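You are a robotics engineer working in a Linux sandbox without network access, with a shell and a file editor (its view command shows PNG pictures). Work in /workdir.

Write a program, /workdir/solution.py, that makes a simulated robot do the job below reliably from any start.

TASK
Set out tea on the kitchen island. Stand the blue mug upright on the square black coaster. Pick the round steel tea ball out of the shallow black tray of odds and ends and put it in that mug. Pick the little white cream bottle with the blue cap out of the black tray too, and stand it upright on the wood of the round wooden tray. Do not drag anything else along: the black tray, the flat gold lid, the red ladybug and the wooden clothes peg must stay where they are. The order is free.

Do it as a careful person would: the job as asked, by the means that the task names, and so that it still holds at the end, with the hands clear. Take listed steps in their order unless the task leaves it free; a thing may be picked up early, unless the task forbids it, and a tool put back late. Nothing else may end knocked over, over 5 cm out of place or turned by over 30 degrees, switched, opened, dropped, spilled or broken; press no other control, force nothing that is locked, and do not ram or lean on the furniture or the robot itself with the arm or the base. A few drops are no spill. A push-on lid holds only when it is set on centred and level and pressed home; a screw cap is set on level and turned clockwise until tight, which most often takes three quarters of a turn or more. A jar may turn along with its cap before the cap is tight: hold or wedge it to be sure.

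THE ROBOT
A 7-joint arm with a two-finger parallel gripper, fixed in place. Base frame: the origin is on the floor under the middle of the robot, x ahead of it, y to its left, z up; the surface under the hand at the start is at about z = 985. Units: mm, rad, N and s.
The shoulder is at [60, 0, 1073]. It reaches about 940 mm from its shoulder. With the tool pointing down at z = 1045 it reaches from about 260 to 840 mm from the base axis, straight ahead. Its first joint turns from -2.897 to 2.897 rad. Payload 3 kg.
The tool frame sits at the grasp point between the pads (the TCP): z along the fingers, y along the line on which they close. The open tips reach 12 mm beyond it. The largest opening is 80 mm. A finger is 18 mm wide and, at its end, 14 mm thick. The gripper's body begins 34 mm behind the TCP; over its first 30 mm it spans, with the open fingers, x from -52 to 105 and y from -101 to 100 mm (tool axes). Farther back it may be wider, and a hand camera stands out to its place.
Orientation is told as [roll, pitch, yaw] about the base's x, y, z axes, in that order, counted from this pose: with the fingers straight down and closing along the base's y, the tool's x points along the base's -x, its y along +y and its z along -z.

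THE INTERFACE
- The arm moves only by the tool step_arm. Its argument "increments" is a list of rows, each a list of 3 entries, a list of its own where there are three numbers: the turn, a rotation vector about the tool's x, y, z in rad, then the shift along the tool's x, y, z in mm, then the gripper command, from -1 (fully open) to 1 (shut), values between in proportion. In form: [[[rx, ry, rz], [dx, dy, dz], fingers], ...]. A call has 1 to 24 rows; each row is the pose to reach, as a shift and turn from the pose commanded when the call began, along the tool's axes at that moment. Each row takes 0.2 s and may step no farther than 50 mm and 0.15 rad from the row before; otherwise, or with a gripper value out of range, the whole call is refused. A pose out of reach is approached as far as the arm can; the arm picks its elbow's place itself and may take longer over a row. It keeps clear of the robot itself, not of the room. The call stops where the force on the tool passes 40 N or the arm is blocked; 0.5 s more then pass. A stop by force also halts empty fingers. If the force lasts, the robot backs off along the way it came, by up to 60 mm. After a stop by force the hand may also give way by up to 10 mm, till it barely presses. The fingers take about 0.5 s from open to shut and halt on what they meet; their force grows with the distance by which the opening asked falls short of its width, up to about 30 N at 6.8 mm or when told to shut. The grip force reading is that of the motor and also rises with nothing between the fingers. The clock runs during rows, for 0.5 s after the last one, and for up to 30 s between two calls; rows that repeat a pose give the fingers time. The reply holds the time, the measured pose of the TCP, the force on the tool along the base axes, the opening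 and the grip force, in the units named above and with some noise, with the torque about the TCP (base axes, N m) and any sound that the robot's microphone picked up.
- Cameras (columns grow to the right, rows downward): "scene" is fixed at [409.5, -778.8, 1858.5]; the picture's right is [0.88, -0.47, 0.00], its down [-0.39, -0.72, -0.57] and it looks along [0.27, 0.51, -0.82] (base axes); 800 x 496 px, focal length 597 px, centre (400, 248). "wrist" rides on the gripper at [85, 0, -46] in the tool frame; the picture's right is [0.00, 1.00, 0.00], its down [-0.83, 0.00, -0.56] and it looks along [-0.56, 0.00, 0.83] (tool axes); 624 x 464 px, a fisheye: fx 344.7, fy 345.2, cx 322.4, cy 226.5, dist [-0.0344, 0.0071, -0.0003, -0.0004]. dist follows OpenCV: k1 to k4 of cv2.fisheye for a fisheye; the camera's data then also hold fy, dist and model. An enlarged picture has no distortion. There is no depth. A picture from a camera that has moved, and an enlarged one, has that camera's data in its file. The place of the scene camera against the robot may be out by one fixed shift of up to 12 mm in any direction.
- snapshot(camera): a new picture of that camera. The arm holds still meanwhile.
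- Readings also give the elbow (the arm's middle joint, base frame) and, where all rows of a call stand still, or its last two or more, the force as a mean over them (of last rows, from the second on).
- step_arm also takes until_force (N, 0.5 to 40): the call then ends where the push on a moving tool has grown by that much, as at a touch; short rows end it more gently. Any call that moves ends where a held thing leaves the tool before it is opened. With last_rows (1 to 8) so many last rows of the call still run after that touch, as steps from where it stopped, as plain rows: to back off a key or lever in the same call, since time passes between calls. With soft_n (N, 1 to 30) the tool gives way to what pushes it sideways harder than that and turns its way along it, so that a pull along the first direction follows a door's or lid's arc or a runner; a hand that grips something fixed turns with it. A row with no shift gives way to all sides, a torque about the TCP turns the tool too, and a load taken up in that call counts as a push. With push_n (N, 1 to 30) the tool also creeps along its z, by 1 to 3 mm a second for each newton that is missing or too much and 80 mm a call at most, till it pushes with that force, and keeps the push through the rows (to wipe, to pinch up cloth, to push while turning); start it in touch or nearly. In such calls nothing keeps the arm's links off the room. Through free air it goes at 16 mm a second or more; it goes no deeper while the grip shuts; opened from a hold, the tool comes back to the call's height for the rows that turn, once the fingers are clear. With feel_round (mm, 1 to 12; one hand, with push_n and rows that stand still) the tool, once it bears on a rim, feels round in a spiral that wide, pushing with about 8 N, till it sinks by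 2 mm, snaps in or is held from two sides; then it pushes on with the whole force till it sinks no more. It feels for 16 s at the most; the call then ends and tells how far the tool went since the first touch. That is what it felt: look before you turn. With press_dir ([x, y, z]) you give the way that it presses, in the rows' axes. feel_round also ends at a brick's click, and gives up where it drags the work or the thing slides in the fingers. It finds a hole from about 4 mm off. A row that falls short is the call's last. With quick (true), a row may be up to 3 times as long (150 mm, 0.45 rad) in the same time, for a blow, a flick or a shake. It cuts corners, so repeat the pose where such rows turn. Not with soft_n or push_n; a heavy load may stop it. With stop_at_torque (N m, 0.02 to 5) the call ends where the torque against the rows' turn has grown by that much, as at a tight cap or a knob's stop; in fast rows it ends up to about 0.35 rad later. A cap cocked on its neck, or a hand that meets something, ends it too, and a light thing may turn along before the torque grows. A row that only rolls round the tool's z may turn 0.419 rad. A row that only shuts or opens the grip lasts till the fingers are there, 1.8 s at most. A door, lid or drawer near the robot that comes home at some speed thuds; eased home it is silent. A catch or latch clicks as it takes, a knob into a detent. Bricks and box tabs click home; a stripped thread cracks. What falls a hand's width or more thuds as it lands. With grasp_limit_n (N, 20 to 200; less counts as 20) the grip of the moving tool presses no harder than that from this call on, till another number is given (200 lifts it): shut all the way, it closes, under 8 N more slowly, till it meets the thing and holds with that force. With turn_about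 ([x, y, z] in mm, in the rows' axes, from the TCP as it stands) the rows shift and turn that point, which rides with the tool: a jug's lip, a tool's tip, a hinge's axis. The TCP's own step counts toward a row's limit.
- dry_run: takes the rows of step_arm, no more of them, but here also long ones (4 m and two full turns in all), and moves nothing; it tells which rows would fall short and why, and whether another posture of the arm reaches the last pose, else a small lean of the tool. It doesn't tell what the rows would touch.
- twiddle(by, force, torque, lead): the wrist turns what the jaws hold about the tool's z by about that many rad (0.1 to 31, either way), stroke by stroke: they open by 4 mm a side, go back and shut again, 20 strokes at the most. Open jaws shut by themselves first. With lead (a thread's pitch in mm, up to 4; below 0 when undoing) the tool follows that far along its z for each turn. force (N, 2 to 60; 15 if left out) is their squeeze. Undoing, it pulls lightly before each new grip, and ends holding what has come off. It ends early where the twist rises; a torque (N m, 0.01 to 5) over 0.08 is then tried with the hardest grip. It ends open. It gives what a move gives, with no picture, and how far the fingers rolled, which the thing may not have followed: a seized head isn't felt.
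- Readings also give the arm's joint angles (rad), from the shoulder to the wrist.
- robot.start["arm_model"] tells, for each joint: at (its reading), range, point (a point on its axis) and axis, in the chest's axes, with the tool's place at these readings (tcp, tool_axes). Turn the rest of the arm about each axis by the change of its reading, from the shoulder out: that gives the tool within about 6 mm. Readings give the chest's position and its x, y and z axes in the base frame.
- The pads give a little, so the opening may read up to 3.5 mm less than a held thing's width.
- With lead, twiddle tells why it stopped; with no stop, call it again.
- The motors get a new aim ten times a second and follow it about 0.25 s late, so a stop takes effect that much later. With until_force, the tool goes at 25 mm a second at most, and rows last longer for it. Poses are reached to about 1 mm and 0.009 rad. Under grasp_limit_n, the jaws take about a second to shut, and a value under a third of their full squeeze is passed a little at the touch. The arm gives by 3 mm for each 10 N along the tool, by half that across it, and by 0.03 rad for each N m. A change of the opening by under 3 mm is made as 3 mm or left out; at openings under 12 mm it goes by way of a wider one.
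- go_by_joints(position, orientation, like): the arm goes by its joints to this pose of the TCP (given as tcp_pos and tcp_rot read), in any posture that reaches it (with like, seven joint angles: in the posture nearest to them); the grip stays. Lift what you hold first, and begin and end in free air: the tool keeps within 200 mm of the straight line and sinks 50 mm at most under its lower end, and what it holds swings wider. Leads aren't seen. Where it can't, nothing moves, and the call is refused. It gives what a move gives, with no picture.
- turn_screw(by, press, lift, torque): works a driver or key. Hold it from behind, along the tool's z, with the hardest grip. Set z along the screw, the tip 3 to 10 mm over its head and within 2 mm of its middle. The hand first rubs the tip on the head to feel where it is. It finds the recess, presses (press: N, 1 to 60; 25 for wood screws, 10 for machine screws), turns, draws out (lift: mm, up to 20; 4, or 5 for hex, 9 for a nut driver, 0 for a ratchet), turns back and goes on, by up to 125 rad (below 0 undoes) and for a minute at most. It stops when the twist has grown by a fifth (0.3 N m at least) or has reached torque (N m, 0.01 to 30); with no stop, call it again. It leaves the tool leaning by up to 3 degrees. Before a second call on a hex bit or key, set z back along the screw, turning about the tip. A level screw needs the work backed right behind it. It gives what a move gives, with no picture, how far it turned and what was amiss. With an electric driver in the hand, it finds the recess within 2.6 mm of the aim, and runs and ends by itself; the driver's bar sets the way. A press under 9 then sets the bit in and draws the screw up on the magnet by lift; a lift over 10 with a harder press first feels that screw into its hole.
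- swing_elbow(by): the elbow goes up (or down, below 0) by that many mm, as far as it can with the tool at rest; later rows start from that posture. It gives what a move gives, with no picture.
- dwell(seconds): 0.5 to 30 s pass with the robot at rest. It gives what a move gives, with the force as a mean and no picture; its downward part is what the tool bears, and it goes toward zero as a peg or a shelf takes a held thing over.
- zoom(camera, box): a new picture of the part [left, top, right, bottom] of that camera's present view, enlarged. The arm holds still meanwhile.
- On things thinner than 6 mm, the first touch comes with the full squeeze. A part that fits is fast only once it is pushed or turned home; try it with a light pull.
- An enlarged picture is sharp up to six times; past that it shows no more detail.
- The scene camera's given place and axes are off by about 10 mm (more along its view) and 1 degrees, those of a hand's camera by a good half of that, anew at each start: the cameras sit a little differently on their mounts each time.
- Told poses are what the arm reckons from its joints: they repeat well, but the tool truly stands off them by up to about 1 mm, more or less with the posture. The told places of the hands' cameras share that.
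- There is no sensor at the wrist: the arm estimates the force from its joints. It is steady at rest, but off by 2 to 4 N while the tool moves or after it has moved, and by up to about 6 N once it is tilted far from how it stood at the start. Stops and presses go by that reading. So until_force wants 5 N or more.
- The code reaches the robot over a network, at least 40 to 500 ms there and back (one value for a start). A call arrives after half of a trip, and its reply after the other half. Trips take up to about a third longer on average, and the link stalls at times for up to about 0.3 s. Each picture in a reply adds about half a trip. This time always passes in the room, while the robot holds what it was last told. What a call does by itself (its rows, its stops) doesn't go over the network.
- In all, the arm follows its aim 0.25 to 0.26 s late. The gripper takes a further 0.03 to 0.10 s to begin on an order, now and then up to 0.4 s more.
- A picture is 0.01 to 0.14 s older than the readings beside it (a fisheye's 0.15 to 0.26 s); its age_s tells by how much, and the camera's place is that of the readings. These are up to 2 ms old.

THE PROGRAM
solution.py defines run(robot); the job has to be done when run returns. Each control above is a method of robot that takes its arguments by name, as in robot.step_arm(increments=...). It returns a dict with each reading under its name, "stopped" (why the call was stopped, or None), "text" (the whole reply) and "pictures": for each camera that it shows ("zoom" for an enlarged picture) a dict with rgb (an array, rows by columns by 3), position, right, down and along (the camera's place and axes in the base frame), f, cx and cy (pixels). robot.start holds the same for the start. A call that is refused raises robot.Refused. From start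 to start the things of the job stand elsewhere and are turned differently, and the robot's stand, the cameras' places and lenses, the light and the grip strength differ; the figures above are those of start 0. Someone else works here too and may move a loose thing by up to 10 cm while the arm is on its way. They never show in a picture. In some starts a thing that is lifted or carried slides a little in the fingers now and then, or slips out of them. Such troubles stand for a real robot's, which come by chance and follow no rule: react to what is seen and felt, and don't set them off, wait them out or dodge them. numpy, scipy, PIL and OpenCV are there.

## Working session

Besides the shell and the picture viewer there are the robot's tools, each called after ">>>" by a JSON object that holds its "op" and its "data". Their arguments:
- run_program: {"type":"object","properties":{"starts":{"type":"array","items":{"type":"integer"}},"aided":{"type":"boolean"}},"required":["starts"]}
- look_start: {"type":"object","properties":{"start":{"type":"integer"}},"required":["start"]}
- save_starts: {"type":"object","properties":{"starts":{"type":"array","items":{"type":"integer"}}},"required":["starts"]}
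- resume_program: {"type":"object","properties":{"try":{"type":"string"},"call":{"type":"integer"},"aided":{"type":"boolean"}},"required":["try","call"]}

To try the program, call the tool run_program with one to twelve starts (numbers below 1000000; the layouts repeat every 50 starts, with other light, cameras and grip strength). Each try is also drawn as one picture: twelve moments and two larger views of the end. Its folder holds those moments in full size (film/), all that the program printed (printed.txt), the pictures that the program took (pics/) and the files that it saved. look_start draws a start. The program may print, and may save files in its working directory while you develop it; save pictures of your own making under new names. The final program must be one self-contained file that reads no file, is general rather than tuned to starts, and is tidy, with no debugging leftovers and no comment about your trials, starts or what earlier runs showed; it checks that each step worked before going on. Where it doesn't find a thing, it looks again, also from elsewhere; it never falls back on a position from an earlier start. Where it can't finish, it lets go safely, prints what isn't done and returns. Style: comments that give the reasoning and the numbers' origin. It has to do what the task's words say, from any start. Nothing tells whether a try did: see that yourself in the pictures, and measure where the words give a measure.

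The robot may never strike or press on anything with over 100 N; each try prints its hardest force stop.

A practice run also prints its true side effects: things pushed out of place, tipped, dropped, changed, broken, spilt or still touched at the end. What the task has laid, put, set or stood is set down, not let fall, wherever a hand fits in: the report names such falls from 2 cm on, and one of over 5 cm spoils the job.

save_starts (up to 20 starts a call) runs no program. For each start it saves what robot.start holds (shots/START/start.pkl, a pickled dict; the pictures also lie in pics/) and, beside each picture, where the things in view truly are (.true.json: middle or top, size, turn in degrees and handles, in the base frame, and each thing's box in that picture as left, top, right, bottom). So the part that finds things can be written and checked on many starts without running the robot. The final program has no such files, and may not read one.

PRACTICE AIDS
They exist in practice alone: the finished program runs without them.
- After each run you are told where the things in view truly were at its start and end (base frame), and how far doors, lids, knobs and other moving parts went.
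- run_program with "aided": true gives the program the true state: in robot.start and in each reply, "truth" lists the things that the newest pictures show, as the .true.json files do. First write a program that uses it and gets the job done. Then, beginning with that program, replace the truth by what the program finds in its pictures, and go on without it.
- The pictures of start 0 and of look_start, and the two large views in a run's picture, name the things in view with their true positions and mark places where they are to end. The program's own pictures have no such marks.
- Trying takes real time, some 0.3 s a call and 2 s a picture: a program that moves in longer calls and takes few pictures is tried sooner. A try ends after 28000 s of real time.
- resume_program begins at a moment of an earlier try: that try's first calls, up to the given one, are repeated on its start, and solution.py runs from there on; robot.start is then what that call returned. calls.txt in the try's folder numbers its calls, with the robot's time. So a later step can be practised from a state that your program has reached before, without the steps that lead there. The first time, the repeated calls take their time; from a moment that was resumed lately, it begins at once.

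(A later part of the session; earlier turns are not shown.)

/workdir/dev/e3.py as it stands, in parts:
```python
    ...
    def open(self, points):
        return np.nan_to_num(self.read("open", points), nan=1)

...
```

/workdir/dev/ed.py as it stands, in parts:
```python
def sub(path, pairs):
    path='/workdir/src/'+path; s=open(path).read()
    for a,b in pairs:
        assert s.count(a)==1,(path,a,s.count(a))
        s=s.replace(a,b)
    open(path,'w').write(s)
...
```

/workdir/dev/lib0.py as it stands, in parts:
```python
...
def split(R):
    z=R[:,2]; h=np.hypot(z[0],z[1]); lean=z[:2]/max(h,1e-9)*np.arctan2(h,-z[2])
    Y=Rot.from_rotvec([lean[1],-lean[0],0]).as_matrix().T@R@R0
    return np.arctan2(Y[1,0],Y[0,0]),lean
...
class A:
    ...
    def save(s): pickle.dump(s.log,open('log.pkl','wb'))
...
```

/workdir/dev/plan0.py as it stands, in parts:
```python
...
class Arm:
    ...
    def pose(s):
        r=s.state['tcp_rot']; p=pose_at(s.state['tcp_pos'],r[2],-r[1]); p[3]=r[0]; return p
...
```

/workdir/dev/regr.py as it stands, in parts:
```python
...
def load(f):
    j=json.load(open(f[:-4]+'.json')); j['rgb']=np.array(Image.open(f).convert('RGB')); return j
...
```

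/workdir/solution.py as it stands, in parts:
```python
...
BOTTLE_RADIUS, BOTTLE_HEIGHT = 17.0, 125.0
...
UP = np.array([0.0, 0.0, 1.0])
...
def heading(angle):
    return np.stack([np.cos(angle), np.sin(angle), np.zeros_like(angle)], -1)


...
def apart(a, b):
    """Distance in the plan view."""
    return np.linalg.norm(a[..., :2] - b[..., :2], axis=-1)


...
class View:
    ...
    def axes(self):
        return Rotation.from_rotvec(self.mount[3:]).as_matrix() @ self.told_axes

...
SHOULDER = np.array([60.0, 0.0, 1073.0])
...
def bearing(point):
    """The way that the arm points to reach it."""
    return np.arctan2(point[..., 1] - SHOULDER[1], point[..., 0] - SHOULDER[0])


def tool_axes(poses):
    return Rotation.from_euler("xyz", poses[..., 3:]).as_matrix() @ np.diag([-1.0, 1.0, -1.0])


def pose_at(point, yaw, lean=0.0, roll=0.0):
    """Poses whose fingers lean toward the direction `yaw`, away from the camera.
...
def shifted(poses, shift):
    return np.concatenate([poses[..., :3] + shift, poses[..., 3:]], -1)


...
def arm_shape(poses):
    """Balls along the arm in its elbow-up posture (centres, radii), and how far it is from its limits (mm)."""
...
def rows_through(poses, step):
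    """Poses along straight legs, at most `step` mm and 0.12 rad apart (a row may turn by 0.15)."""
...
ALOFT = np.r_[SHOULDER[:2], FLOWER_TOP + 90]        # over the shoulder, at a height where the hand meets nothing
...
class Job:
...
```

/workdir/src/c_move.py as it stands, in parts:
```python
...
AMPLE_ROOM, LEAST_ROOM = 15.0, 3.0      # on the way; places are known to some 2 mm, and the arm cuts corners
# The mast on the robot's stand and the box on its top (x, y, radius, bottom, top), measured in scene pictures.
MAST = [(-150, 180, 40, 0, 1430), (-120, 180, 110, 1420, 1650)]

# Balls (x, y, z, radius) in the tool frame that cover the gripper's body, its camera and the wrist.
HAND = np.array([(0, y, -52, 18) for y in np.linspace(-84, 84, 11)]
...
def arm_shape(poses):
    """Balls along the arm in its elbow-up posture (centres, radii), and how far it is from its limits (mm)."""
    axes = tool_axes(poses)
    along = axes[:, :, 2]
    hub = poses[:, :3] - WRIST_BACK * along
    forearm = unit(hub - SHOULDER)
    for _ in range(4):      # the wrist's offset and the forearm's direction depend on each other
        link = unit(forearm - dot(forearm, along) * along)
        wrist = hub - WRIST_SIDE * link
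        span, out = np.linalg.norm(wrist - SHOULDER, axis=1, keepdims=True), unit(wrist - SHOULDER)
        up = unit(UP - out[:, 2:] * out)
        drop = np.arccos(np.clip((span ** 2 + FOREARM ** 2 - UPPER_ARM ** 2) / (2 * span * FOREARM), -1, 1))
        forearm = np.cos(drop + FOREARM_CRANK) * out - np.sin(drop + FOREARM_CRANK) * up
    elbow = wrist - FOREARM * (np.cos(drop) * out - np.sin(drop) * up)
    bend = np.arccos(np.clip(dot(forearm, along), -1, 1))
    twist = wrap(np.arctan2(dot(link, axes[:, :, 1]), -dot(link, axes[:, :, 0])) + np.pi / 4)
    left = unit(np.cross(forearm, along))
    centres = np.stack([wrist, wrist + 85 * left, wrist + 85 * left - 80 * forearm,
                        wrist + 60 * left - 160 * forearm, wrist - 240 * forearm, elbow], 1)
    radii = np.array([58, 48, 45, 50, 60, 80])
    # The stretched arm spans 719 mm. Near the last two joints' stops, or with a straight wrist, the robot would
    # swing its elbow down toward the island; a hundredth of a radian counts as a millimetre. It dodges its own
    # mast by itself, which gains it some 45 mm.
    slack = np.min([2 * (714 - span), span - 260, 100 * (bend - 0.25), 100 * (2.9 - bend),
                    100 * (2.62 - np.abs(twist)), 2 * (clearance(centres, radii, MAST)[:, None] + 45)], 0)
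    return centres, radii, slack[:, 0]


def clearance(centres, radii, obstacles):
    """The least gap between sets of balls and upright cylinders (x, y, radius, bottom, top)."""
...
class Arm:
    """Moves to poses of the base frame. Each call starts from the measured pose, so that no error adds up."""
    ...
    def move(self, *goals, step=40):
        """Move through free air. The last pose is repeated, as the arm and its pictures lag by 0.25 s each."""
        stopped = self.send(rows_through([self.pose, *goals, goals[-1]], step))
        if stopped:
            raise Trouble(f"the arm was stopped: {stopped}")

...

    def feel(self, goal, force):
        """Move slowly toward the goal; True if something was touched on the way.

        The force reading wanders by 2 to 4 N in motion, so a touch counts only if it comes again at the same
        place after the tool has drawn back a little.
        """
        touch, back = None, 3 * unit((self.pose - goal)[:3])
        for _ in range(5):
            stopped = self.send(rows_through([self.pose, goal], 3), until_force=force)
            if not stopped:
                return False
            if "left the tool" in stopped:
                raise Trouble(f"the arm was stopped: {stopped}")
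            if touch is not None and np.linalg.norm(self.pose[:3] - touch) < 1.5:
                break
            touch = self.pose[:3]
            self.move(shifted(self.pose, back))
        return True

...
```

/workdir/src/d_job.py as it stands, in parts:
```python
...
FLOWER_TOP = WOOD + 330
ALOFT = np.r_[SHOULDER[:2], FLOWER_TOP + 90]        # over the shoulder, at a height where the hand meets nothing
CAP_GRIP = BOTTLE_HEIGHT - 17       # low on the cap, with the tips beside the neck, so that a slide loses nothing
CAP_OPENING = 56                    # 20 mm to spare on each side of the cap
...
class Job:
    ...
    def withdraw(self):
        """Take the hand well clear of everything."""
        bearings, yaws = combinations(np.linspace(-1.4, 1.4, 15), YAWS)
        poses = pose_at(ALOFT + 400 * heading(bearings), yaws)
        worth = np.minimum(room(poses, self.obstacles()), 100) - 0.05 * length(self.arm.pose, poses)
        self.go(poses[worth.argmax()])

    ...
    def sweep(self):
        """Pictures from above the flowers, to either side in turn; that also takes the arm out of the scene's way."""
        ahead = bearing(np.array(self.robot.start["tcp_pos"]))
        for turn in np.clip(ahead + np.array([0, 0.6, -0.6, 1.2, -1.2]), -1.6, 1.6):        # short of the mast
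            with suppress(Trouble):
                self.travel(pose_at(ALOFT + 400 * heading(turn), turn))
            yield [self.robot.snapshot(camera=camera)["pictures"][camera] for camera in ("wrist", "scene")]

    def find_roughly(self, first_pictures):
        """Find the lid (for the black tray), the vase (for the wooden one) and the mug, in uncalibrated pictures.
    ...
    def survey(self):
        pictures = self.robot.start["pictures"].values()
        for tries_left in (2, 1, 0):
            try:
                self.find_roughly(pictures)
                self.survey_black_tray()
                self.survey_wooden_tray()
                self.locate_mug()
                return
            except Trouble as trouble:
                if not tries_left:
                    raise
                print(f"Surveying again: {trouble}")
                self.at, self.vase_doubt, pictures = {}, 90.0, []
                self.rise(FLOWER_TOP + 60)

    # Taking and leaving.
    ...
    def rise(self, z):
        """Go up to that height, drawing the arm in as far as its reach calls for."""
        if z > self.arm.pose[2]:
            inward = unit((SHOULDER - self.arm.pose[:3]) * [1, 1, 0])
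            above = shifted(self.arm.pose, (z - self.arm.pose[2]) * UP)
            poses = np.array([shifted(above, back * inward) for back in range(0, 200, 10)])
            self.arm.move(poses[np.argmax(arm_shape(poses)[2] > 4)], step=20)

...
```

```bash
cd /workdir && cat dev/st47.py; grep -n "def drift" -A32 src/b_see.py; grep -n "def sag" -A22 src/b_see.py; cat src/z_dev.py; ls shots | head -100 | tr '\n' ' '; ls runs | tail -30 | tr '\n' ' '
```

```text
import sys, pickle, glob, numpy as np
sys.path.insert(0,'/workdir')
from solution import *
class R:
    start=pickle.load(open('/workdir/shots/47/start.pkl','rb'))
    class Refused(Exception): pass
print({k:R.start[k] for k in ('tcp_pos','tcp_rot','joint angles','elbow')})
j=Job(R()); p=j.arm.pose; print(p, 'bearing',bearing(p))
c,r,s=arm_shape(p[None]); print(c.round(), s, 'mast', [clearance(c[:,[i]],r[[i]],MAST).round() for i in range(6)], 'hand', clearance(riding(HAND,p[None]),HAND[:,3],MAST))
print('room',room(p[None],j.obstacles()))
o,m=ways_out(p,j.obstacles(),j.burden(),False); print(len(o)); print(np.c_[o[:,:3]-p[:3],m].round()[:40])
g=pose_at(ALOFT+400*heading(np.array(1.6)),1.6); print(g, room(g[None],j.obstacles()))
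for f in sorted(glob.glob('/workdir/shots/*/start.pkl'),key=lambda f:int(f.split('/')[-2])):
    s=pickle.load(open(f,'rb')); a=Arm(type('r',(),{'start':s})); 
    if bearing(a.pose)>1.3 or int(f.split('/')[-2])==47: print(f.split('/')[-2], a.pose.round(2), 'b %.2f'%bearing(a.pose), 'slack %.0f'%arm_shape(a.pose[None])[2][0], s['joint angles'], s['elbow'])
335:def drift(before, after):
336-    """By how many pixels the held mug's outline has moved between two pictures; four are about a millimetre."""
337-    outlines = []
338-    for view in (before, after):
339-        blue = cv2.GaussianBlur(view.channels["blue"], (0, 0), 2)
340-        mug = (blue > np.percentile(blue, 97) / 2).astype(np.uint8)
341-        outlines.append(cv2.morphologyEx(mug, cv2.MORPH_GRADIENT, np.ones((2, 2), np.uint8)))
342-    return np.median(cv2.distanceTransform(1 - outlines[1], cv2.DIST_L2, 3)[outlines[0] > 0])
343-
344-
329:def sag(view, bottle):
330-    """How far below its reckoned place the bottle hangs in the fingers."""
331-    drops = np.arange(-4, 32)
332-    return plateau(drops, match(view, LOOKS["bottle"], bottle - drops[:, None] * np.r_[UP, 0]))
333-
334-
335-def drift(before, after):
336-    """By how many pixels the held mug's outline has moved between two pictures; four are about a millimetre."""
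337-    outlines = []
338-    for view in (before, after):
339-        blue = cv2.GaussianBlur(view.channels["blue"], (0, 0), 2)
340-        mug = (blue > np.percentile(blue, 97) / 2).astype(np.uint8)
341-        outlines.append(cv2.morphologyEx(mug, cv2.MORPH_GRADIENT, np.ones((2, 2), np.uint8)))
342-    return np.median(cv2.distanceTransform(1 - outlines[1], cv2.DIST_L2, 3)[outlines[0] > 0])
343-
344-


_run = run
def run(robot):
    import sys, pickle, time, traceback, inspect
    sys.stdout = open("out.txt", "w", buffering=1)
    log = []; T = {}; moves = []
    N = {'mug':'mug','slate coaster':'coaster','tea ball':'ball','miniature bottle':'bottle','canning lid':'lid','ladybug magnet':'ladybug','black drip tray':'tray','wooden turntable tray':'wood','orange vase':'vase','jar candle':'candle','clothes peg':'peg'}
    def upd(r):
        for o in r.get('truth') or []:
            n = N.get(o['name'])
            if not n: continue
            y = np.radians(o['yaw']); c = np.array(o['centre'][:2], float)
            if n == 'mug': c -= 19.5*np.array([np.cos(y), np.sin(y)])
            q = np.r_[c, o['centre'][2]-20 if n == 'ball' else o['foot_top_z'][0], y, o['tilt']]
            if n in T and np.linalg.norm(q[:3]-T[n][:3]) > 4: print('   ~', n, (q-T[n])[:3].round(), 'z', q[2], 'tilt', o['tilt'])
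            T[n] = q
    upd(robot.start)
    class R:
        Refused = robot.Refused; start = robot.start
        def __getattr__(s, k): return getattr(robot, k)
        def snapshot(s, camera):
            r = robot.snapshot(camera=camera); upd(r)
            tag = '<'.join(f.function for f in inspect.stack()[2:5])
            log.append((tag, r['pictures'][camera], dict(T), J[0].mount.copy(), np.median(J[0].casts, 0), {k: v.copy() for k, v in J[0].at.items()}))
            print('#%d' % (len(log)-1), tag, J[0].arm.pose[:3].round(), np.degrees(J[0].arm.pose[3:]).round(), 't', J[0].arm.readings['time_s'])
            return r
        def go_by_joints(s, **k):
            q = J[0].arm.readings['joint angles']
            try: r = robot.go_by_joints(**k)
            except robot.Refused as e: print('UNTWIST refused', q, e); raise
            print('UNTWIST', q, '->', r['joint angles'], r['tcp_pos'], r['stopped']); return r
        def step_arm(s, **k):
            p0 = J[0].arm.pose.copy(); r = robot.step_arm(**k); moves.append((p0, k, {a: b for a, b in r.items() if a not in ('pictures', 'truth')}))
            if 'short' in r['text'] or 'reach' in r['text']: print('    TEXT', r['text'][:900].replace('\n', ' | '))
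            if r['stopped'] or not np.any([i[1] for i in k['increments']]): print('    arm', r['tcp_pos'], 'w', r['gripper_width'], 'F', r['ft_force'], (r['stopped'] or '')[:60])
            return r
    J = []; init = Job.__init__
    def init2(s, r): J.append(s); init(s, r)
    Job.__init__ = init2
    keep = {k: getattr(Job, k) for k in ('take_hold', 'lift', 'set_down')}; G = {}
    def rel(s, tag):
        if not robot.start.get('truth'): return
        r = robot.snapshot(camera='wrist'); n = s.held
        o = [o for o in r['truth'] if N.get(o['name']) == n]
        log.append((tag, r['pictures']['wrist'], dict(T), s.mount.copy(), np.median(s.casts, 0), {k: v.copy() for k, v in s.at.items()}))
        if not o: print('REL #%d' % (len(log)-1), n, tag, 'unseen', s.arm.width); return
        d = (np.array(o[0]['centre']) - s.arm.pose[:3]) @ tool_axes(s.arm.pose)
        print('REL #%d' % (len(log)-1), n, tag, 'lean %.0f w %.1f' % (-np.degrees(s.arm.pose[4]), s.arm.width), (d - G['d']).round(), 'tilt', o[0]['tilt'])
    def pu(s, name, grip, *a):
        if name in T:
            c = T[name][:3] + {'mug': 46, 'bottle': 62.5, 'ball': 20}[name] * UP + (name == 'mug') * 19.5 * heading(T[name][3]); G['d'] = (c - grip[:3]) @ tool_axes(grip)
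        keep['take_hold'](s, name, grip, *a)
    def lf(s, h): keep['lift'](s, h); rel(s, 'lifted')
    def sd(s, *a): rel(s, 'hover'); keep['set_down'](s, *a)
    Job.take_hold, Job.lift, Job.set_down = pu, lf, sd
    _find = find
    def find2(views, name, around, radius, level, enough=None):
        if 'calibrate' in [f.function for f in inspect.stack(0)[1:3]] or 'survey_black_tray' in [f.function for f in inspect.stack(0)[2:4]]: return _find(views, name, around, radius, level, enough)
        q = _find(views, name, around, radius, level, -9)
        if q is None: print('    find', name, 'not in view'); return None
        sc = max([match(v, LOOKS[name], q) for v in views if v.shows(q[:3]+LOOKS[name].height*UP)[0]] or [0]); ok = sc >= (enough or LOOKS[name].enough)
        print('    find', name, '%.2f' % sc, 'err %s' % (q-T[name][:4])[:3].round(1) if name in T else q[:3].round(), '' if ok else 'NO')
        return q if ok else None
    globals()['find'] = find2
    _hd = handle_direction
    def hd(v, m):
        h = _hd(v, m); print('    handle', h if h is None or 'mug' not in T else np.degrees(wrap(h-T['mug'][3])).round()); return h
    globals()['handle_direction'] = hd
    _drift = drift
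    def dr(a, b):
        x = _drift(a, b); print('DRIFT %.1f' % x); return x
    globals()['drift'] = dr
    _sag = sag
    def sg(a, b):
        x = _sag(a, b); print('SAG %.1f' % x); return x
    globals()['sag'] = sg
    t0 = time.process_time()
    try: globals().get('experiment', _run)(R())
    except Exception: traceback.print_exc(file=sys.stdout)
    finally:
        Job.__init__ = init; [setattr(Job, k, v) for k, v in keep.items()]; globals().update(find=_find, handle_direction=_hd, drift=_drift, sag=_sag)
    print('cpu', round(time.process_time()-t0), 'mount', J[0].mount.round(3)); pickle.dump(log, open('log.pkl', 'wb')); pickle.dump(moves, open('moves.pkl', 'wb'))
0 1 10 11 12 13 14 15 16 17 18 19 2 3 4 47 5 6 7 8 9 036_start27 036_start28 036_start29 036_start30 036_start31 037_start32 037_start33 037_start34 037_start35 037_start36 037_start37 037_start38 037_start39 037_start40 038_start34 039_start34 040_start39 041_start551 041_start557 041_start560 041_start566 042_start41 042_start42 042_start43 042_start44 042_start45 042_start46 042_start47 042_start48 042_start49 
```

```bash
cd /workdir && python3 dev/st47.py; cat runs/042_start47/printed.txt; cat runs/042_start47/calls.txt | cut -c1-260 | head -20
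```

```text
{'tcp_pos': [-180.9, 476.6, 1268.4], 'tcp_rot': [0.0, 0.0, 0.0], 'joint angles': [2.176, -0.066, -0.131, 1.639, -0.009, 1.567, 2.046], 'elbow': [34.0, 56.1, 1394.0]}
[-180.9  476.6 1268.4    0.     0.     0. ] bearing 2.0387986524273023
[[[-141.  398. 1476.]
  [-217.  360. 1476.]
  [-181.  288. 1476.]
  [-123.  228. 1476.]
  [ -33.  184. 1476.]
  [  32.   55. 1394.]]] [-122.04252579] mast [array([51.]), array([46.]), array([-31.]), array([-106.]), array([-83.]), array([11.])] hand [102.65642201]
room [-122.04252579]
1
[[ 0.  0.  0. 15.]]
[  48.32019108  399.82944122 1436.            0.           -0.
    1.6       ] [-9.56023211]
2 [  17.4  508.1 1319.2    0.     0.     0. ] b 1.65 slack 18 [0.552, -0.188, 0.969, 1.538, 0.155, 1.71, 1.534] [13.1, 50.9, 1392.0]
5 [ -90.1  434.1 1268.2    0.     0.     0. ] b 1.90 slack -122 [1.463, -0.323, 0.36, 1.885, 0.112, 1.56, 1.805] [28.1, -24.1, 1396.8]
8 [  32.9  384.2 1301.9    0.    -0.    -0. ] b 1.64 slack -49 [1.552, -0.496, 0.063, 1.97, 0.028, 1.665, 1.611] [52.9, -78.0, 1390.0]
13 [ 118.   543.9 1309.8    0.     0.     0. ] b 1.46 slack 37 [1.445, 0.017, 0.019, 1.429, 0.0, 1.693, 1.464] [68.9, 87.8, 1387.2]
47 [-180.9  476.6 1268.4    0.     0.     0. ] b 2.04 slack -122 [2.176, -0.066, -0.131, 1.639, -0.009, 1.567, 2.046] [34.0, 56.1, 1394.0]
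Surveying again: no free way for the arm
Stopping: the arm fell short of its aim
Not done: the bottle on the wooden tray; the tea ball in the mug; the mug on the coaster.
1 12.1 s snapshot
2 12.5 s snapshot
3 13.6 s snapshot
4 14.0 s snapshot
5 15.0 s snapshot
6 15.4 s snapshot
7 16.4 s snapshot
8 16.8 s snapshot
9 17.8 s snapshot
10 18.3 s snapshot
11 20.8 s step_arm
```

View /workdir/shots/47/pics/000_scene.png

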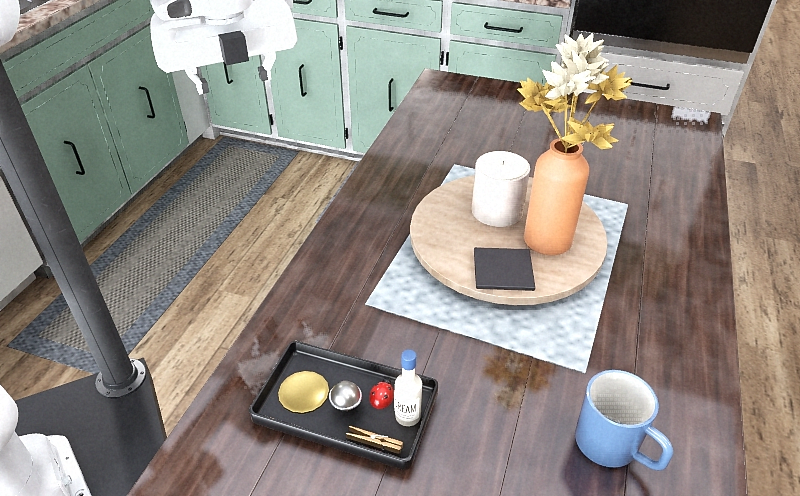

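```bash
cd /workdir && cat build.sh && cat src/x7.py | head -30 && cat > src/x8.py <<'EOF'


def experiment(robot):
    job = Job(robot); arm = job.arm
    p = arm.pose.copy(); b = bearing(p); r = apart(p, SHOULDER)
    print('start', p.round(2), 'b', b, 'r', r, arm.readings['joint angles'])
    def dry(tag, *goals):
        rows = rows_through([arm.pose, *goals], 60)[:24]; axes = tool_axes(arm.pose)
        turns = Rotation.from_matrix(axes.T @ tool_axes(rows)).as_rotvec(); shifts = (rows[:, :3] - arm.pose[:3]) @ axes
        try:
            print(tag, len(rows), robot.dry_run(increments=[[t.tolist(), s.tolist(), -1] for t, s in zip(turns, shifts)])['text'][:500].replace('\n', ' | '))
        except robot.Refused as e: print(tag, 'refused', e)
    dry('up', shifted(p, 100 * UP))
    dry('out', shifted(p, 120 * heading(b)))
    dry('fwd', shifted(p, [300, 0, 0]))
    dry('fwd-up', shifted(p, [300, 0, 0]), shifted(p, [300, 0, 168]))
    arc = [pose_at(np.r_[SHOULDER[:2], p[2]] + r * heading(t), t - b + p[5]) for t in np.linspace(b, 1.1, 5)[1:]]
    dry('arc', *arc)
    for t in (1.6, 1.4, 1.2):
        dry('direct %.1f' % t, pose_at(ALOFT + 400 * heading(np.array(t)), t))
    print('model slack on the arc', arm_shape(np.array(arc))[2].round())
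    print('model slack fwd', arm_shape(np.array([shifted(p, [x, 0, 0]) for x in range(0, 401, 50)]))[2].round())
EOF
./build.sh x8.py z_dev.py 2>&1 | tail -3; tail -5 solution.py
```

```text
#!/bin/sh
cd /workdir/src; cat a_head.py b_see.py c_move.py d_job.py $@ > ../solution.py; python -m pyflakes ../solution.py 2>/dev/null; python -c "import ast;ast.parse(open('/workdir/solution.py').read())"; wc -l ../solution.py


def experiment(robot):
    job = Job(robot); job.survey(); job.achieve(job.bottle_is_set, job.set_bottle)
    tray = job.at['tray']; d = tray[:2] - job.at['lid'][:2]; q = np.arctan2(d[1], d[0])
    spots = [(82, 37), (-82, 37), (78, 18), (-3, 38), (65, -18), (82, -12), (2, -37), (-82, -37), (30, -14)]
    rng = np.random.default_rng(int(abs(robot.start['pictures']['wrist']['rgb'].astype(int).sum())) % 1000)
    for i in rng.permutation(len(spots))[:5]:
        u, v = spots[i]
        try:
            job.ball_is_in()
            pick, job.arm.opening = job.plan_ball()
            print('PICK', np.degrees(pick[3:]).round(), job.arm.opening)
            job.travel(shifted(pick, -55 * tool_axes(pick)[:, 2]))
            job.confirm("ball")
            job.take_hold("ball", pick, (32, 45), np.array([[*job.middle("ball"), BALL_RADIUS + 2]]))
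            job.lift(LIFT)
            job.at['ball'][:2] = (tray[:3] + u * heading(q) + v * heading(q + np.pi / 2))[:2]
            put, opening = job.plan_ball()
            print('PARK', u, v)
            job.travel(shifted(put, 70 * UP))
            job.arm.feel(shifted(put, 3 * UP), 5); job.let_go(47)
        except Trouble as t:
            print('Trouble', t); job.recover()
    print('FINAL', job.achieve(job.ball_is_in, job.put_ball_in))
1470 ../solution.py
    try: globals().get('experiment', _run)(R())
    except Exception: traceback.print_exc(file=sys.stdout)
    finally:
        Job.__init__ = init; [setattr(Job, k, v) for k, v in keep.items()]; globals().update(find=_find, handle_direction=_hd, drift=_drift, sag=_sag)
    print('cpu', round(time.process_time()-t0), 'mount', J[0].mount.round(3)); pickle.dump(log, open('log.pkl', 'wb')); pickle.dump(moves, open('moves.pkl', 'wb'))
```

```bash
cd /workdir && python3 - <<'EOF'
from PIL import Image
ims=[Image.open(f'shots/{s}/pics/000_scene.png').resize((480,298)) for s in (2,5,8,13,0,3)]
W=Image.new('RGB',(1440,596))
for i,im in enumerate(ims): W.paste(im,((i%3)*480,(i//3)*298))
W.save('dev/mast_mosaic.png')
EOF
```

```text
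(no output)
```

View /workdir/dev/mast_mosaic.png

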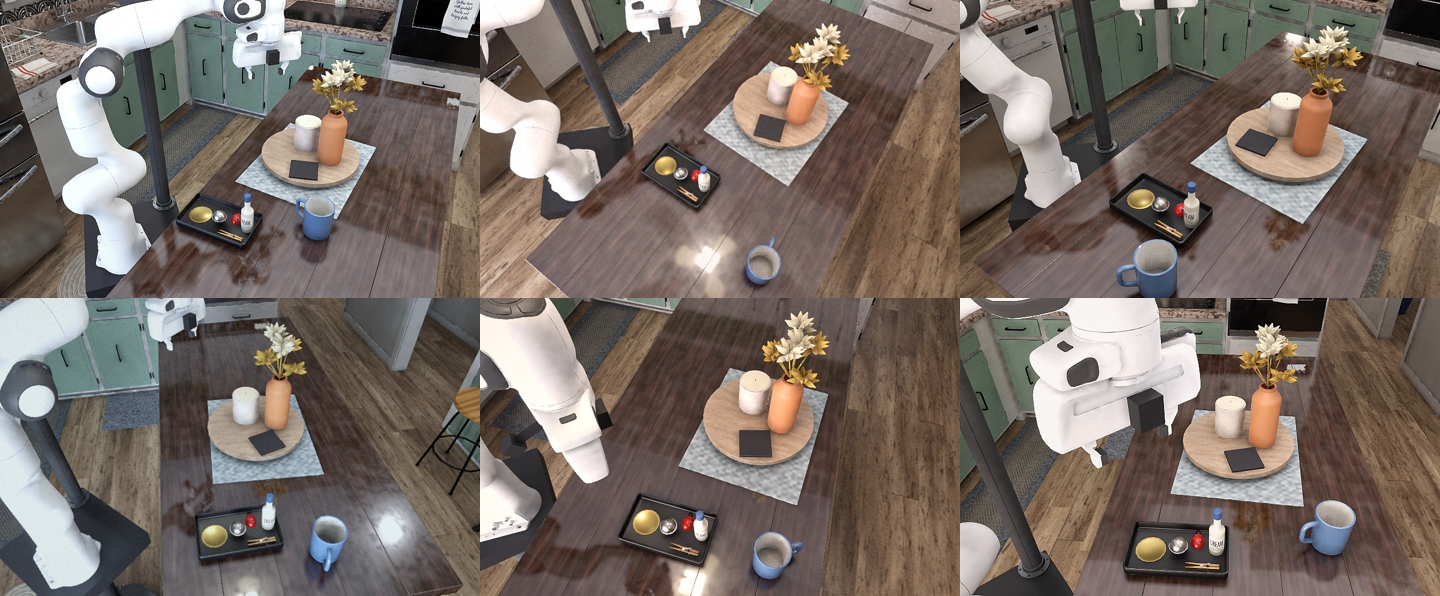

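>>> {"op": "run_program", "data": {"starts": [47,5], "aided": true}}

```text
start 47: the program ran to its end; ended at 2 s after 8 calls; force stops 0; side effects: none; picture: runs/044_start47/film.png
truly, at the start (base frame, mm): mug middle [452.0, 747.0, 1031.0], turned 13.0 degrees; slate coaster middle [134.0, 780.0, 1020.0], turned 61.0 degrees; tea ball middle [241.0, 467.0, 1009.0], turned 45.0 degrees; miniature bottle middle [292.0, 532.0, 1051.0], turned 45.0 degrees; wooden turntable tray middle [50.0, 843.0, 1002.0], turned 41.0 degrees; canning lid middle [197.0, 423.0, 990.0], turned 45.0 degrees; ladybug magnet middle [249.0, 515.0, 998.0], turned 45.0 degrees; clothes peg middle [308.0, 477.0, 994.0], turned 45.0 degrees; black drip tray middle [241.0, 467.0, 997.0], turned 45.0 degrees
truly, at the end (base frame, mm): mug middle [452.0, 747.0, 1031.0], turned 13.0 degrees; slate coaster middle [134.0, 780.0, 1020.0], turned 61.0 degrees; tea ball middle [241.0, 467.0, 1009.0], turned 45.0 degrees; miniature bottle middle [292.0, 532.0, 1051.0], turned 45.0 degrees; wooden turntable tray middle [50.0, 843.0, 1002.0], turned 41.0 degrees; canning lid middle [197.0, 423.0, 990.0], turned 45.0 degrees; ladybug magnet middle [249.0, 515.0, 998.0], turned 45.0 degrees; clothes peg middle [308.0, 477.0, 994.0], turned 45.0 degrees; black drip tray middle [241.0, 467.0, 997.0], turned 45.0 degrees

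start 5: the program ran to its end; ended at 3 s after 8 calls; force stops 0; side effects: none; picture: runs/044_start5/film.png
truly, at the start (base frame, mm): mug middle [528.0, 593.0, 1031.0], turned 143.0 degrees; slate coaster middle [120.0, 723.0, 1020.0], turned 61.0 degrees; tea ball middle [226.0, 410.0, 1009.0], turned 45.0 degrees; miniature bottle middle [278.0, 476.0, 1051.0], turned 45.0 degrees; wooden turntable tray middle [36.0, 786.0, 1002.0], turned 41.0 degrees; canning lid middle [183.0, 366.0, 990.0], turned 45.0 degrees; ladybug magnet middle [235.0, 458.0, 998.0], turned 45.0 degrees; clothes peg middle [294.0, 421.0, 994.0], turned 45.0 degrees; black drip tray middle [226.0, 410.0, 997.0], turned 45.0 degrees; jar candle middle [-13.0, 797.0, 1063.0], turned 41.0 degrees; dried flower bunch middle [92.0, 829.0, 1182.0], turned 41.0 degrees
truly, at the end (base frame, mm): mug middle [528.0, 593.0, 1031.0], turned 143.0 degrees; slate coaster middle [120.0, 723.0, 1020.0], turned 61.0 degrees; tea ball middle [226.0, 410.0, 1009.0], turned 45.0 degrees; miniature bottle middle [278.0, 476.0, 1051.0], turned 45.0 degrees; wooden turntable tray middle [36.0, 786.0, 1002.0], turned 41.0 degrees; canning lid middle [183.0, 366.0, 990.0], turned 45.0 degrees; ladybug magnet middle [235.0, 458.0, 998.0], turned 45.0 degrees; clothes peg middle [294.0, 421.0, 994.0], turned 45.0 degrees; black drip tray middle [226.0, 410.0, 997.0], turned 45.0 degrees; jar candle middle [-13.0, 797.0, 1063.0], turned 41.0 degrees; dried flower bunch middle [92.0, 829.0, 1182.0], turned 41.0 degrees
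```

```bash
cd /workdir && cat runs/044_start47/out.txt runs/044_start5/out.txt | cut -c1-520; ls runs | tail -5
```

```text
start [-180.9  476.6 1268.4    0.     0.     0. ] b 2.0387986524273023 r 534.0228178645553 [2.176, -0.066, -0.131, 1.639, -0.009, 1.567, 2.046]
up 2 would fall short: row 1, 2 (row 1: the arm would meet the robot's body; short by 48.0 mm and 0.0 rad; no clear posture reaches the last pose from here; it does with the tool turned by [0.367, -0.367, 0.0] rad about the base axes)
out 3 every row is in reach
fwd 5 every row is in reach
fwd-up 8 every row is in reach
arc 12 every row is in reach
direct 1.6 14 would fall short: row 1, 2, 3, 4, 5, 6, 7, 8, 9, 10, 11, 12, 13, 14 (row 1: the arm would meet the robot's body; short by 16.0 mm and 0.087 rad; another posture of the arm reaches the last pose)
direct 1.4 12 would fall short: row 1, 2, 3, 4, 5, 6, 7, 8, 9, 10, 11, 12 (row 1: the arm would meet the robot's body; short by 20.0 mm and 0.07 rad; another posture of the arm reaches the last pose)
direct 1.2 10 would fall short: row 1, 2, 3, 4, 5, 6, 7, 8, 9, 10 (row 1: the arm would meet the robot's body; short by 33.0 mm and 0.087 rad; another posture of the arm reaches the last pose)
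model slack on the arc [-28. -20. -20. -20.]
model slack fwd [-122. -125.  -97.  -55.  -10.   28.   39.   49.   59.]
cpu 0 mount [0. 0. 0. 0. 0. 0.]
start [ -90.1  434.1 1268.2    0.     0.     0. ] b 1.9037003707485827 r 459.31777670802165 [1.463, -0.323, 0.36, 1.885, 0.112, 1.56, 1.805]
up 2 would fall short: row 1, 2 (row 1: the arm would meet the robot's body; short by 49.0 mm and 0.0 rad; no clear posture reaches the last pose from here; it does with the tool turned by [-0.367, 0.367, 0.0] rad about the base axes)
out 2 every row is in reach
fwd 5 every row is in reach
fwd-up 8 every row is in reach
arc 8 every row is in reach
direct 1.6 14 would fall short: row 1, 2, 3, 4, 5, 6, 7, 8, 9, 10, 11, 12, 13, 14 (row 1: the arm would meet the robot's body; short by 15.0 mm and 0.105 rad; another posture of the arm reaches the last pose)
direct 1.4 12 would fall short: row 1, 2, 3, 4, 5, 6, 7, 8, 9, 10, 11, 12 (row 1: the arm would meet the robot's body; short by 22.0 mm and 0.105 rad; another posture of the arm reaches the last pose)
direct 1.2 10 would fall short: row 1, 2, 3, 4, 5, 6, 7, 8, 9, 10 (row 1: the arm would meet the robot's body; short by 32.0 mm and 0.105 rad; another posture of the arm reaches the last pose)
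model slack on the arc [-40.  -7.  -7.  -7.]
model slack fwd [-122.  -76.  -33.   10.   38.   49.   60.   70.   79.]
cpu 0 mount [0. 0. 0. 0. 0. 0.]
042_start47
042_start48
042_start49
044_start47
044_start5
```

```bash
cd /workdir/dev && cat ed.py && python3 - <<'EOF'
from ed import *
sub('c_move.py', [
('''MAST = [(-150, 180, 40, 0, 1430), (-120, 180, 110, 1420, 1650)]
''','''MAST = [(-150, 180, 40, 0, 1430), (-120, 180, 110, 1420, 1650)]
MAST_DODGE = 45.0       # what the robot gains by swinging its elbow away from the mast, which it does by itself
'''),
('''    # swing its elbow down toward the island; a hundredth of a radian counts as a millimetre. It dodges its own
    # mast by itself, which gains it some 45 mm.
''','''    # swing its elbow down toward the island; a hundredth of a radian counts as a millimetre.
'''),
('''2 * (clearance(centres, radii, MAST)[:, None] + 45)], 0)''','''2 * (clearance(centres, radii, MAST)[:, None] + MAST_DODGE)], 0)'''),
('''    def feel(self, goal, force):
''','''    def leave_mast(self):
        """With the forearm under the box on the mast the hand can't rise, so it comes forward at its height."""
        poses = np.array([shifted(self.pose, [ahead, 0, 0]) for ahead in range(0, 400, 20)])
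        if first_clear := np.argmax(clearance(*arm_shape(poses)[:2], MAST) + MAST_DODGE > LEAST_ROOM):
            self.move(poses[first_clear])

    def feel(self, goal, force):
'''),
])
sub('d_job.py', [
('''        ahead = bearing(np.array(self.robot.start["tcp_pos"]))
        for turn in np.clip(ahead + np.array([0, 0.6, -0.6, 1.2, -1.2]), -1.6, 1.6):        # short of the mast
''','''        ahead = np.clip(bearing(np.array(self.robot.start["tcp_pos"])), -SWING, SWING)
        for turn in dict.fromkeys(np.clip(ahead + np.array([0, 0.6, -0.6, 1.2, -1.2]), -SWING, SWING)):
'''),
('''np.linspace(-1.4, 1.4, 15)''','''np.linspace(-SWING, SWING, 15)'''),
('''CAP_GRIP = BOTTLE_HEIGHT - 17 ''','''SWING = 1.4                         # how far the raised arm turns to either side: short of the mast
CAP_GRIP = BOTTLE_HEIGHT - 17 '''),
('''            try:
                self.find_roughly(pictures)
''','''            try:
                self.arm.leave_mast()
                self.find_roughly(pictures)
'''),
('''                self.rise(FLOWER_TOP + 60)
''','''                with suppress(Trouble):
                    self.rise(FLOWER_TOP + 60)
'''),
])
EOF
cd /workdir && ./build.sh z_dev.py && python3 - <<'EOF'
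import sys, pickle, glob, numpy as np
sys.path.insert(0,'/workdir')
from solution import *
for f in sorted(glob.glob('/workdir/shots/*/start.pkl'),key=lambda f:int(f.split('/')[-2])):
    s=pickle.load(open(f,'rb')); a=Arm(type('r',(),{'start':s}))
    a.move=lambda p: print('   move', (p-a.pose).round())
    print(f.split('/')[-2], a.pose[:3].round(), end=';'); a.leave_mast()
EOF
ls runs/042_start46 runs/041_start551
```

```text
def sub(path, pairs):
    path='/workdir/src/'+path; s=open(path).read()
    for a,b in pairs:
        assert s.count(a)==1,(path,a,s.count(a))
        s=s.replace(a,b)
    open(path,'w').write(s)
def cut(path,a,b,new):
    path='/workdir/src/'+path; s=open(path).read(); i=s.index(a); j=s.index(b,i) if b else len(s); open(path,'w').write(s[:i]+new+s[j:])
1457 ../solution.py
0 [ 373. -360. 1340.];1 [ 342.  374. 1304.];2 [  17.  508. 1319.];3 [ 317.  285. 1398.];4 [ 357.  146. 1343.];5 [ -90.  434. 1268.];   move [160.   0.   0.   0.   0.   0.]
6 [ 357.  256. 1289.];7 [ 541.  -88. 1350.];8 [  33.  384. 1302.];   move [60.  0.  0.  0.  0.  0.]
9 [ 304.  323. 1371.];10 [ 373.  188. 1361.];11 [ 461.  152. 1299.];12 [ 480.  -70. 1398.];13 [ 118.  544. 1310.];14 [ 199.  362. 1369.];15 [ 187.  394. 1314.];16 [ 203.  447. 1314.];17 [ 438. -210. 1367.];18 [ 527.  -33. 1360.];19 [ 464. -168. 1327.];47 [-181.  477. 1268.];   move [220.   0.   0.   0.   0.   0.]
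runs/041_start551:
calls.txt
film
film.png
log.pkl
moves.pkl
out.txt
pics
printed.txt
solution.py

runs/042_start46:
calls.txt
film
film.png
pics
printed.txt
solution.py
```

>>> {"op": "run_program", "data": {"starts": [47,97,55,58,46,43], "aided": true}}

```text
start 47: the program ran to its end; ended at 266 s after 110 calls; force stops 0; side effects: none; picture: runs/045_start47/film.png
truly, at the start (base frame, mm): mug middle [452.0, 747.0, 1031.0], turned 13.0 degrees; slate coaster middle [134.0, 780.0, 1020.0], turned 61.0 degrees; tea ball middle [241.0, 467.0, 1009.0], turned 45.0 degrees; miniature bottle middle [292.0, 532.0, 1051.0], turned 45.0 degrees; wooden turntable tray middle [50.0, 843.0, 1002.0], turned 41.0 degrees; canning lid middle [197.0, 423.0, 990.0], turned 45.0 degrees; ladybug magnet middle [249.0, 515.0, 998.0], turned 45.0 degrees; clothes peg middle [308.0, 477.0, 994.0], turned 45.0 degrees; black drip tray middle [241.0, 467.0, 997.0], turned 45.0 degrees
truly, at the end (base frame, mm): mug middle [147.0, 792.0, 1070.0], turned 43.0 degrees; slate coaster middle [134.0, 780.0, 1020.0], turned 61.0 degrees; tea ball middle [139.0, 789.0, 1050.0], turned 83.0 degrees; miniature bottle middle [-1.0, 753.0, 1078.0], turned 45.0 degrees; wooden turntable tray middle [50.0, 843.0, 1002.0], turned 41.0 degrees; canning lid middle [197.0, 423.0, 990.0], turned 45.0 degrees; ladybug magnet middle [249.0, 515.0, 998.0], turned 45.0 degrees; clothes peg middle [308.0, 477.0, 994.0], turned 45.0 degrees; black drip tray middle [241.0, 467.0, 997.0], turned 45.0 degrees

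start 97: the program ran to its end; ended at 278 s after 112 calls; force stops 0; side effects: none; picture: runs/045_start97/film.png
truly, at the start (base frame, mm): mug middle [452.0, 747.0, 1031.0], turned 13.0 degrees; slate coaster middle [134.0, 780.0, 1020.0], turned 61.0 degrees; tea ball middle [241.0, 467.0, 1009.0], turned 45.0 degrees; miniature bottle middle [292.0, 532.0, 1051.0], turned 45.0 degrees; wooden turntable tray middle [50.0, 843.0, 1002.0], turned 41.0 degrees; canning lid middle [197.0, 423.0, 990.0], turned 45.0 degrees; ladybug magnet middle [249.0, 515.0, 998.0], turned 45.0 degrees; clothes peg middle [308.0, 477.0, 994.0], turned 45.0 degrees; black drip tray middle [241.0, 467.0, 997.0], turned 45.0 degrees; jar candle middle [1.0, 853.0, 1063.0], turned 41.0 degrees; dried flower bunch middle [106.0, 885.0, 1182.0], turned 41.0 degrees
truly, at the end (base frame, mm): mug middle [148.0, 792.0, 1070.0], turned 41.0 degrees; slate coaster middle [134.0, 780.0, 1020.0], turned 61.0 degrees; miniature bottle middle [-2.0, 751.0, 1078.0], turned 45.0 degrees; wooden turntable tray middle [50.0, 843.0, 1002.0], turned 41.0 degrees; canning lid middle [197.0, 423.0, 990.0], turned 45.0 degrees; ladybug magnet middle [249.0, 515.0, 998.0], turned 45.0 degrees; clothes peg middle [308.0, 477.0, 994.0], turned 45.0 degrees; black drip tray middle [241.0, 467.0, 997.0], turned 45.0 degrees

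start 55: the program ran to its end; ended at 237 s after 112 calls; force stops 0; side effects: none; picture: runs/045_start55/film.png
truly, at the start (base frame, mm): mug middle [528.0, 593.0, 1031.0], turned 143.0 degrees; slate coaster middle [120.0, 723.0, 1020.0], turned 61.0 degrees; tea ball middle [226.0, 410.0, 1009.0], turned 45.0 degrees; miniature bottle middle [278.0, 476.0, 1051.0], turned 45.0 degrees; wooden turntable tray middle [36.0, 786.0, 1002.0], turned 41.0 degrees; canning lid middle [182.0, 366.0, 990.0], turned 45.0 degrees; ladybug magnet middle [235.0, 458.0, 998.0], turned 45.0 degrees; clothes peg middle [293.0, 421.0, 994.0], turned 45.0 degrees; black drip tray middle [226.0, 410.0, 997.0], turned 45.0 degrees; dried flower bunch middle [92.0, 829.0, 1182.0], turned 41.0 degrees
truly, at the end (base frame, mm): mug middle [106.0, 736.0, 1070.0], turned 143.0 degrees; slate coaster middle [120.0, 723.0, 1020.0], turned 61.0 degrees; tea ball middle [128.0, 739.0, 1052.0], turned 23.0 degrees; miniature bottle middle [-6.0, 686.0, 1078.0], turned 45.0 degrees; wooden turntable tray middle [36.0, 786.0, 1002.0], turned 41.0 degrees; canning lid middle [182.0, 366.0, 990.0], turned 45.0 degrees; ladybug magnet middle [235.0, 458.0, 998.0], turned 45.0 degrees; clothes peg middle [293.0, 421.0, 994.0], turned 45.0 degrees; black drip tray middle [226.0, 410.0, 997.0], turned 45.0 degrees

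start 58: the program ran to its end; ended at 224 s after 113 calls; force stops 0; side effects: none; picture: runs/045_start58/film.png
truly, at the start (base frame, mm): mug middle [624.0, 283.0, 1031.0], turned -86.0 degrees; slate coaster middle [247.0, 620.0, 1020.0], turned -42.0 degrees; tea ball middle [429.0, 330.0, 1009.0], turned 45.0 degrees; miniature bottle middle [480.0, 395.0, 1051.0], turned 45.0 degrees; wooden turntable tray middle [238.0, 706.0, 1002.0], turned 41.0 degrees; canning lid middle [385.0, 286.0, 990.0], turned 45.0 degrees; ladybug magnet middle [437.0, 378.0, 998.0], turned 45.0 degrees; clothes peg middle [496.0, 340.0, 994.0], turned 45.0 degrees; black drip tray middle [429.0, 330.0, 997.0], turned 45.0 degrees
truly, at the end (base frame, mm): mug middle [248.0, 601.0, 1070.0], turned -85.0 degrees; slate coaster middle [247.0, 620.0, 1020.0], turned -42.0 degrees; tea ball middle [247.0, 620.0, 1050.0], turned 45.0 degrees; miniature bottle middle [127.0, 646.0, 1078.0], turned 45.0 degrees; wooden turntable tray middle [238.0, 706.0, 1002.0], turned 41.0 degrees; canning lid middle [385.0, 286.0, 990.0], turned 45.0 degrees; ladybug magnet middle [437.0, 378.0, 998.0], turned 45.0 degrees; clothes peg middle [496.0, 340.0, 994.0], turned 45.0 degrees; black drip tray middle [429.0, 330.0, 997.0], turned 45.0 degrees; dried flower bunch middle [294.0, 748.0, 1182.0], turned 41.0 degrees

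start 46: the program ran to its end; ended at 348 s after 183 calls; force stops 0; side effects: none; picture: runs/045_start46/film.png
truly, at the start (base frame, mm): mug middle [109.0, 478.0, 1031.0], turned 48.0 degrees; slate coaster middle [550.0, 230.0, 1020.0], turned -119.0 degrees; tea ball middle [444.0, 543.0, 1009.0], turned -135.0 degrees; miniature bottle middle [392.0, 477.0, 1051.0], turned -135.0 degrees; wooden turntable tray middle [634.0, 167.0, 1002.0], turned -139.0 degrees; canning lid middle [488.0, 587.0, 990.0], turned -135.0 degrees; ladybug magnet middle [436.0, 495.0, 998.0], turned -135.0 degrees; clothes peg middle [377.0, 532.0, 994.0], turned -135.0 degrees; black drip tray middle [444.0, 543.0, 997.0], turned -135.0 degrees; dried flower bunch middle [578.0, 125.0, 1182.0], turned -139.0 degrees; orange vase middle [578.0, 125.0, 1107.0], turned -139.0 degrees; jar candle middle [683.0, 156.0, 1063.0], turned -139.0 degrees; woven place mat middle [614.0, 175.0, 986.0], turned -139.0 degrees
truly, at the end (base frame, mm): mug middle [567.0, 218.0, 1070.0], turned -35.0 degrees; slate coaster middle [550.0, 230.0, 1020.0], turned -119.0 degrees; tea ball middle [538.0, 221.0, 1051.0], turned 168.0 degrees; miniature bottle middle [684.0, 268.0, 1078.0], turned 175.0 degrees; wooden turntable tray middle [634.0, 167.0, 1002.0], turned -139.0 degrees; canning lid middle [488.0, 587.0, 990.0], turned -135.0 degrees; ladybug magnet middle [436.0, 495.0, 998.0], turned -135.0 degrees; clothes peg middle [377.0, 532.0, 994.0], turned -135.0 degrees; black drip tray middle [444.0, 543.0, 997.0], turned -135.0 degrees; dried flower bunch middle [578.0, 125.0, 1182.0], turned -139.0 degrees; orange vase middle [578.0, 125.0, 1107.0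], turned -139.0 degrees

start 43: the program ran to its end; ended at 724 s after 330 calls; force stops 0; side effects: coaster was pushed out of place; picture: runs/045_start43/film.png
truly, at the start (base frame, mm): mug middle [643.0, 661.0, 1031.0], turned -89.0 degrees; slate coaster middle [302.0, 612.0, 1020.0], turned 61.0 degrees; tea ball middle [408.0, 299.0, 1009.0], turned 45.0 degrees; miniature bottle middle [460.0, 365.0, 1051.0], turned 45.0 degrees; wooden turntable tray middle [218.0, 675.0, 1002.0], turned 41.0 degrees; canning lid middle [364.0, 255.0, 990.0], turned 45.0 degrees; ladybug magnet middle [417.0, 347.0, 998.0], turned 45.0 degrees; clothes peg middle [475.0, 310.0, 994.0], turned 45.0 degrees; black drip tray middle [408.0, 299.0, 997.0], turned 45.0 degrees; dried flower bunch middle [274.0, 717.0, 1182.0], turned 41.0 degrees; orange vase middle [274.0, 717.0, 1107.0], turned 41.0 degrees
truly, at the end (base frame, mm): mug middle [233.0, 660.0, 1070.0], turned -136.0 degrees; slate coaster middle [241.0, 667.0, 1020.0], turned 52.0 degrees; tea ball middle [239.0, 676.0, 1048.0], turned -125.0 degrees; miniature bottle middle [126.0, 595.0, 1078.0], turned 45.0 degrees; wooden turntable tray middle [216.0, 676.0, 1002.0], turned 41.0 degrees; canning lid middle [364.0, 255.0, 990.0], turned 45.0 degrees; ladybug magnet middle [417.0, 347.0, 998.0], turned 45.0 degrees; clothes peg middle [475.0, 310.0, 994.0], turned 45.0 degrees; black drip tray middle [408.0, 299.0, 997.0], turned 45.0 degrees; dried flower bunch middle [261.0, 760.0, 1182.0], turned 30.0 degrees
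```

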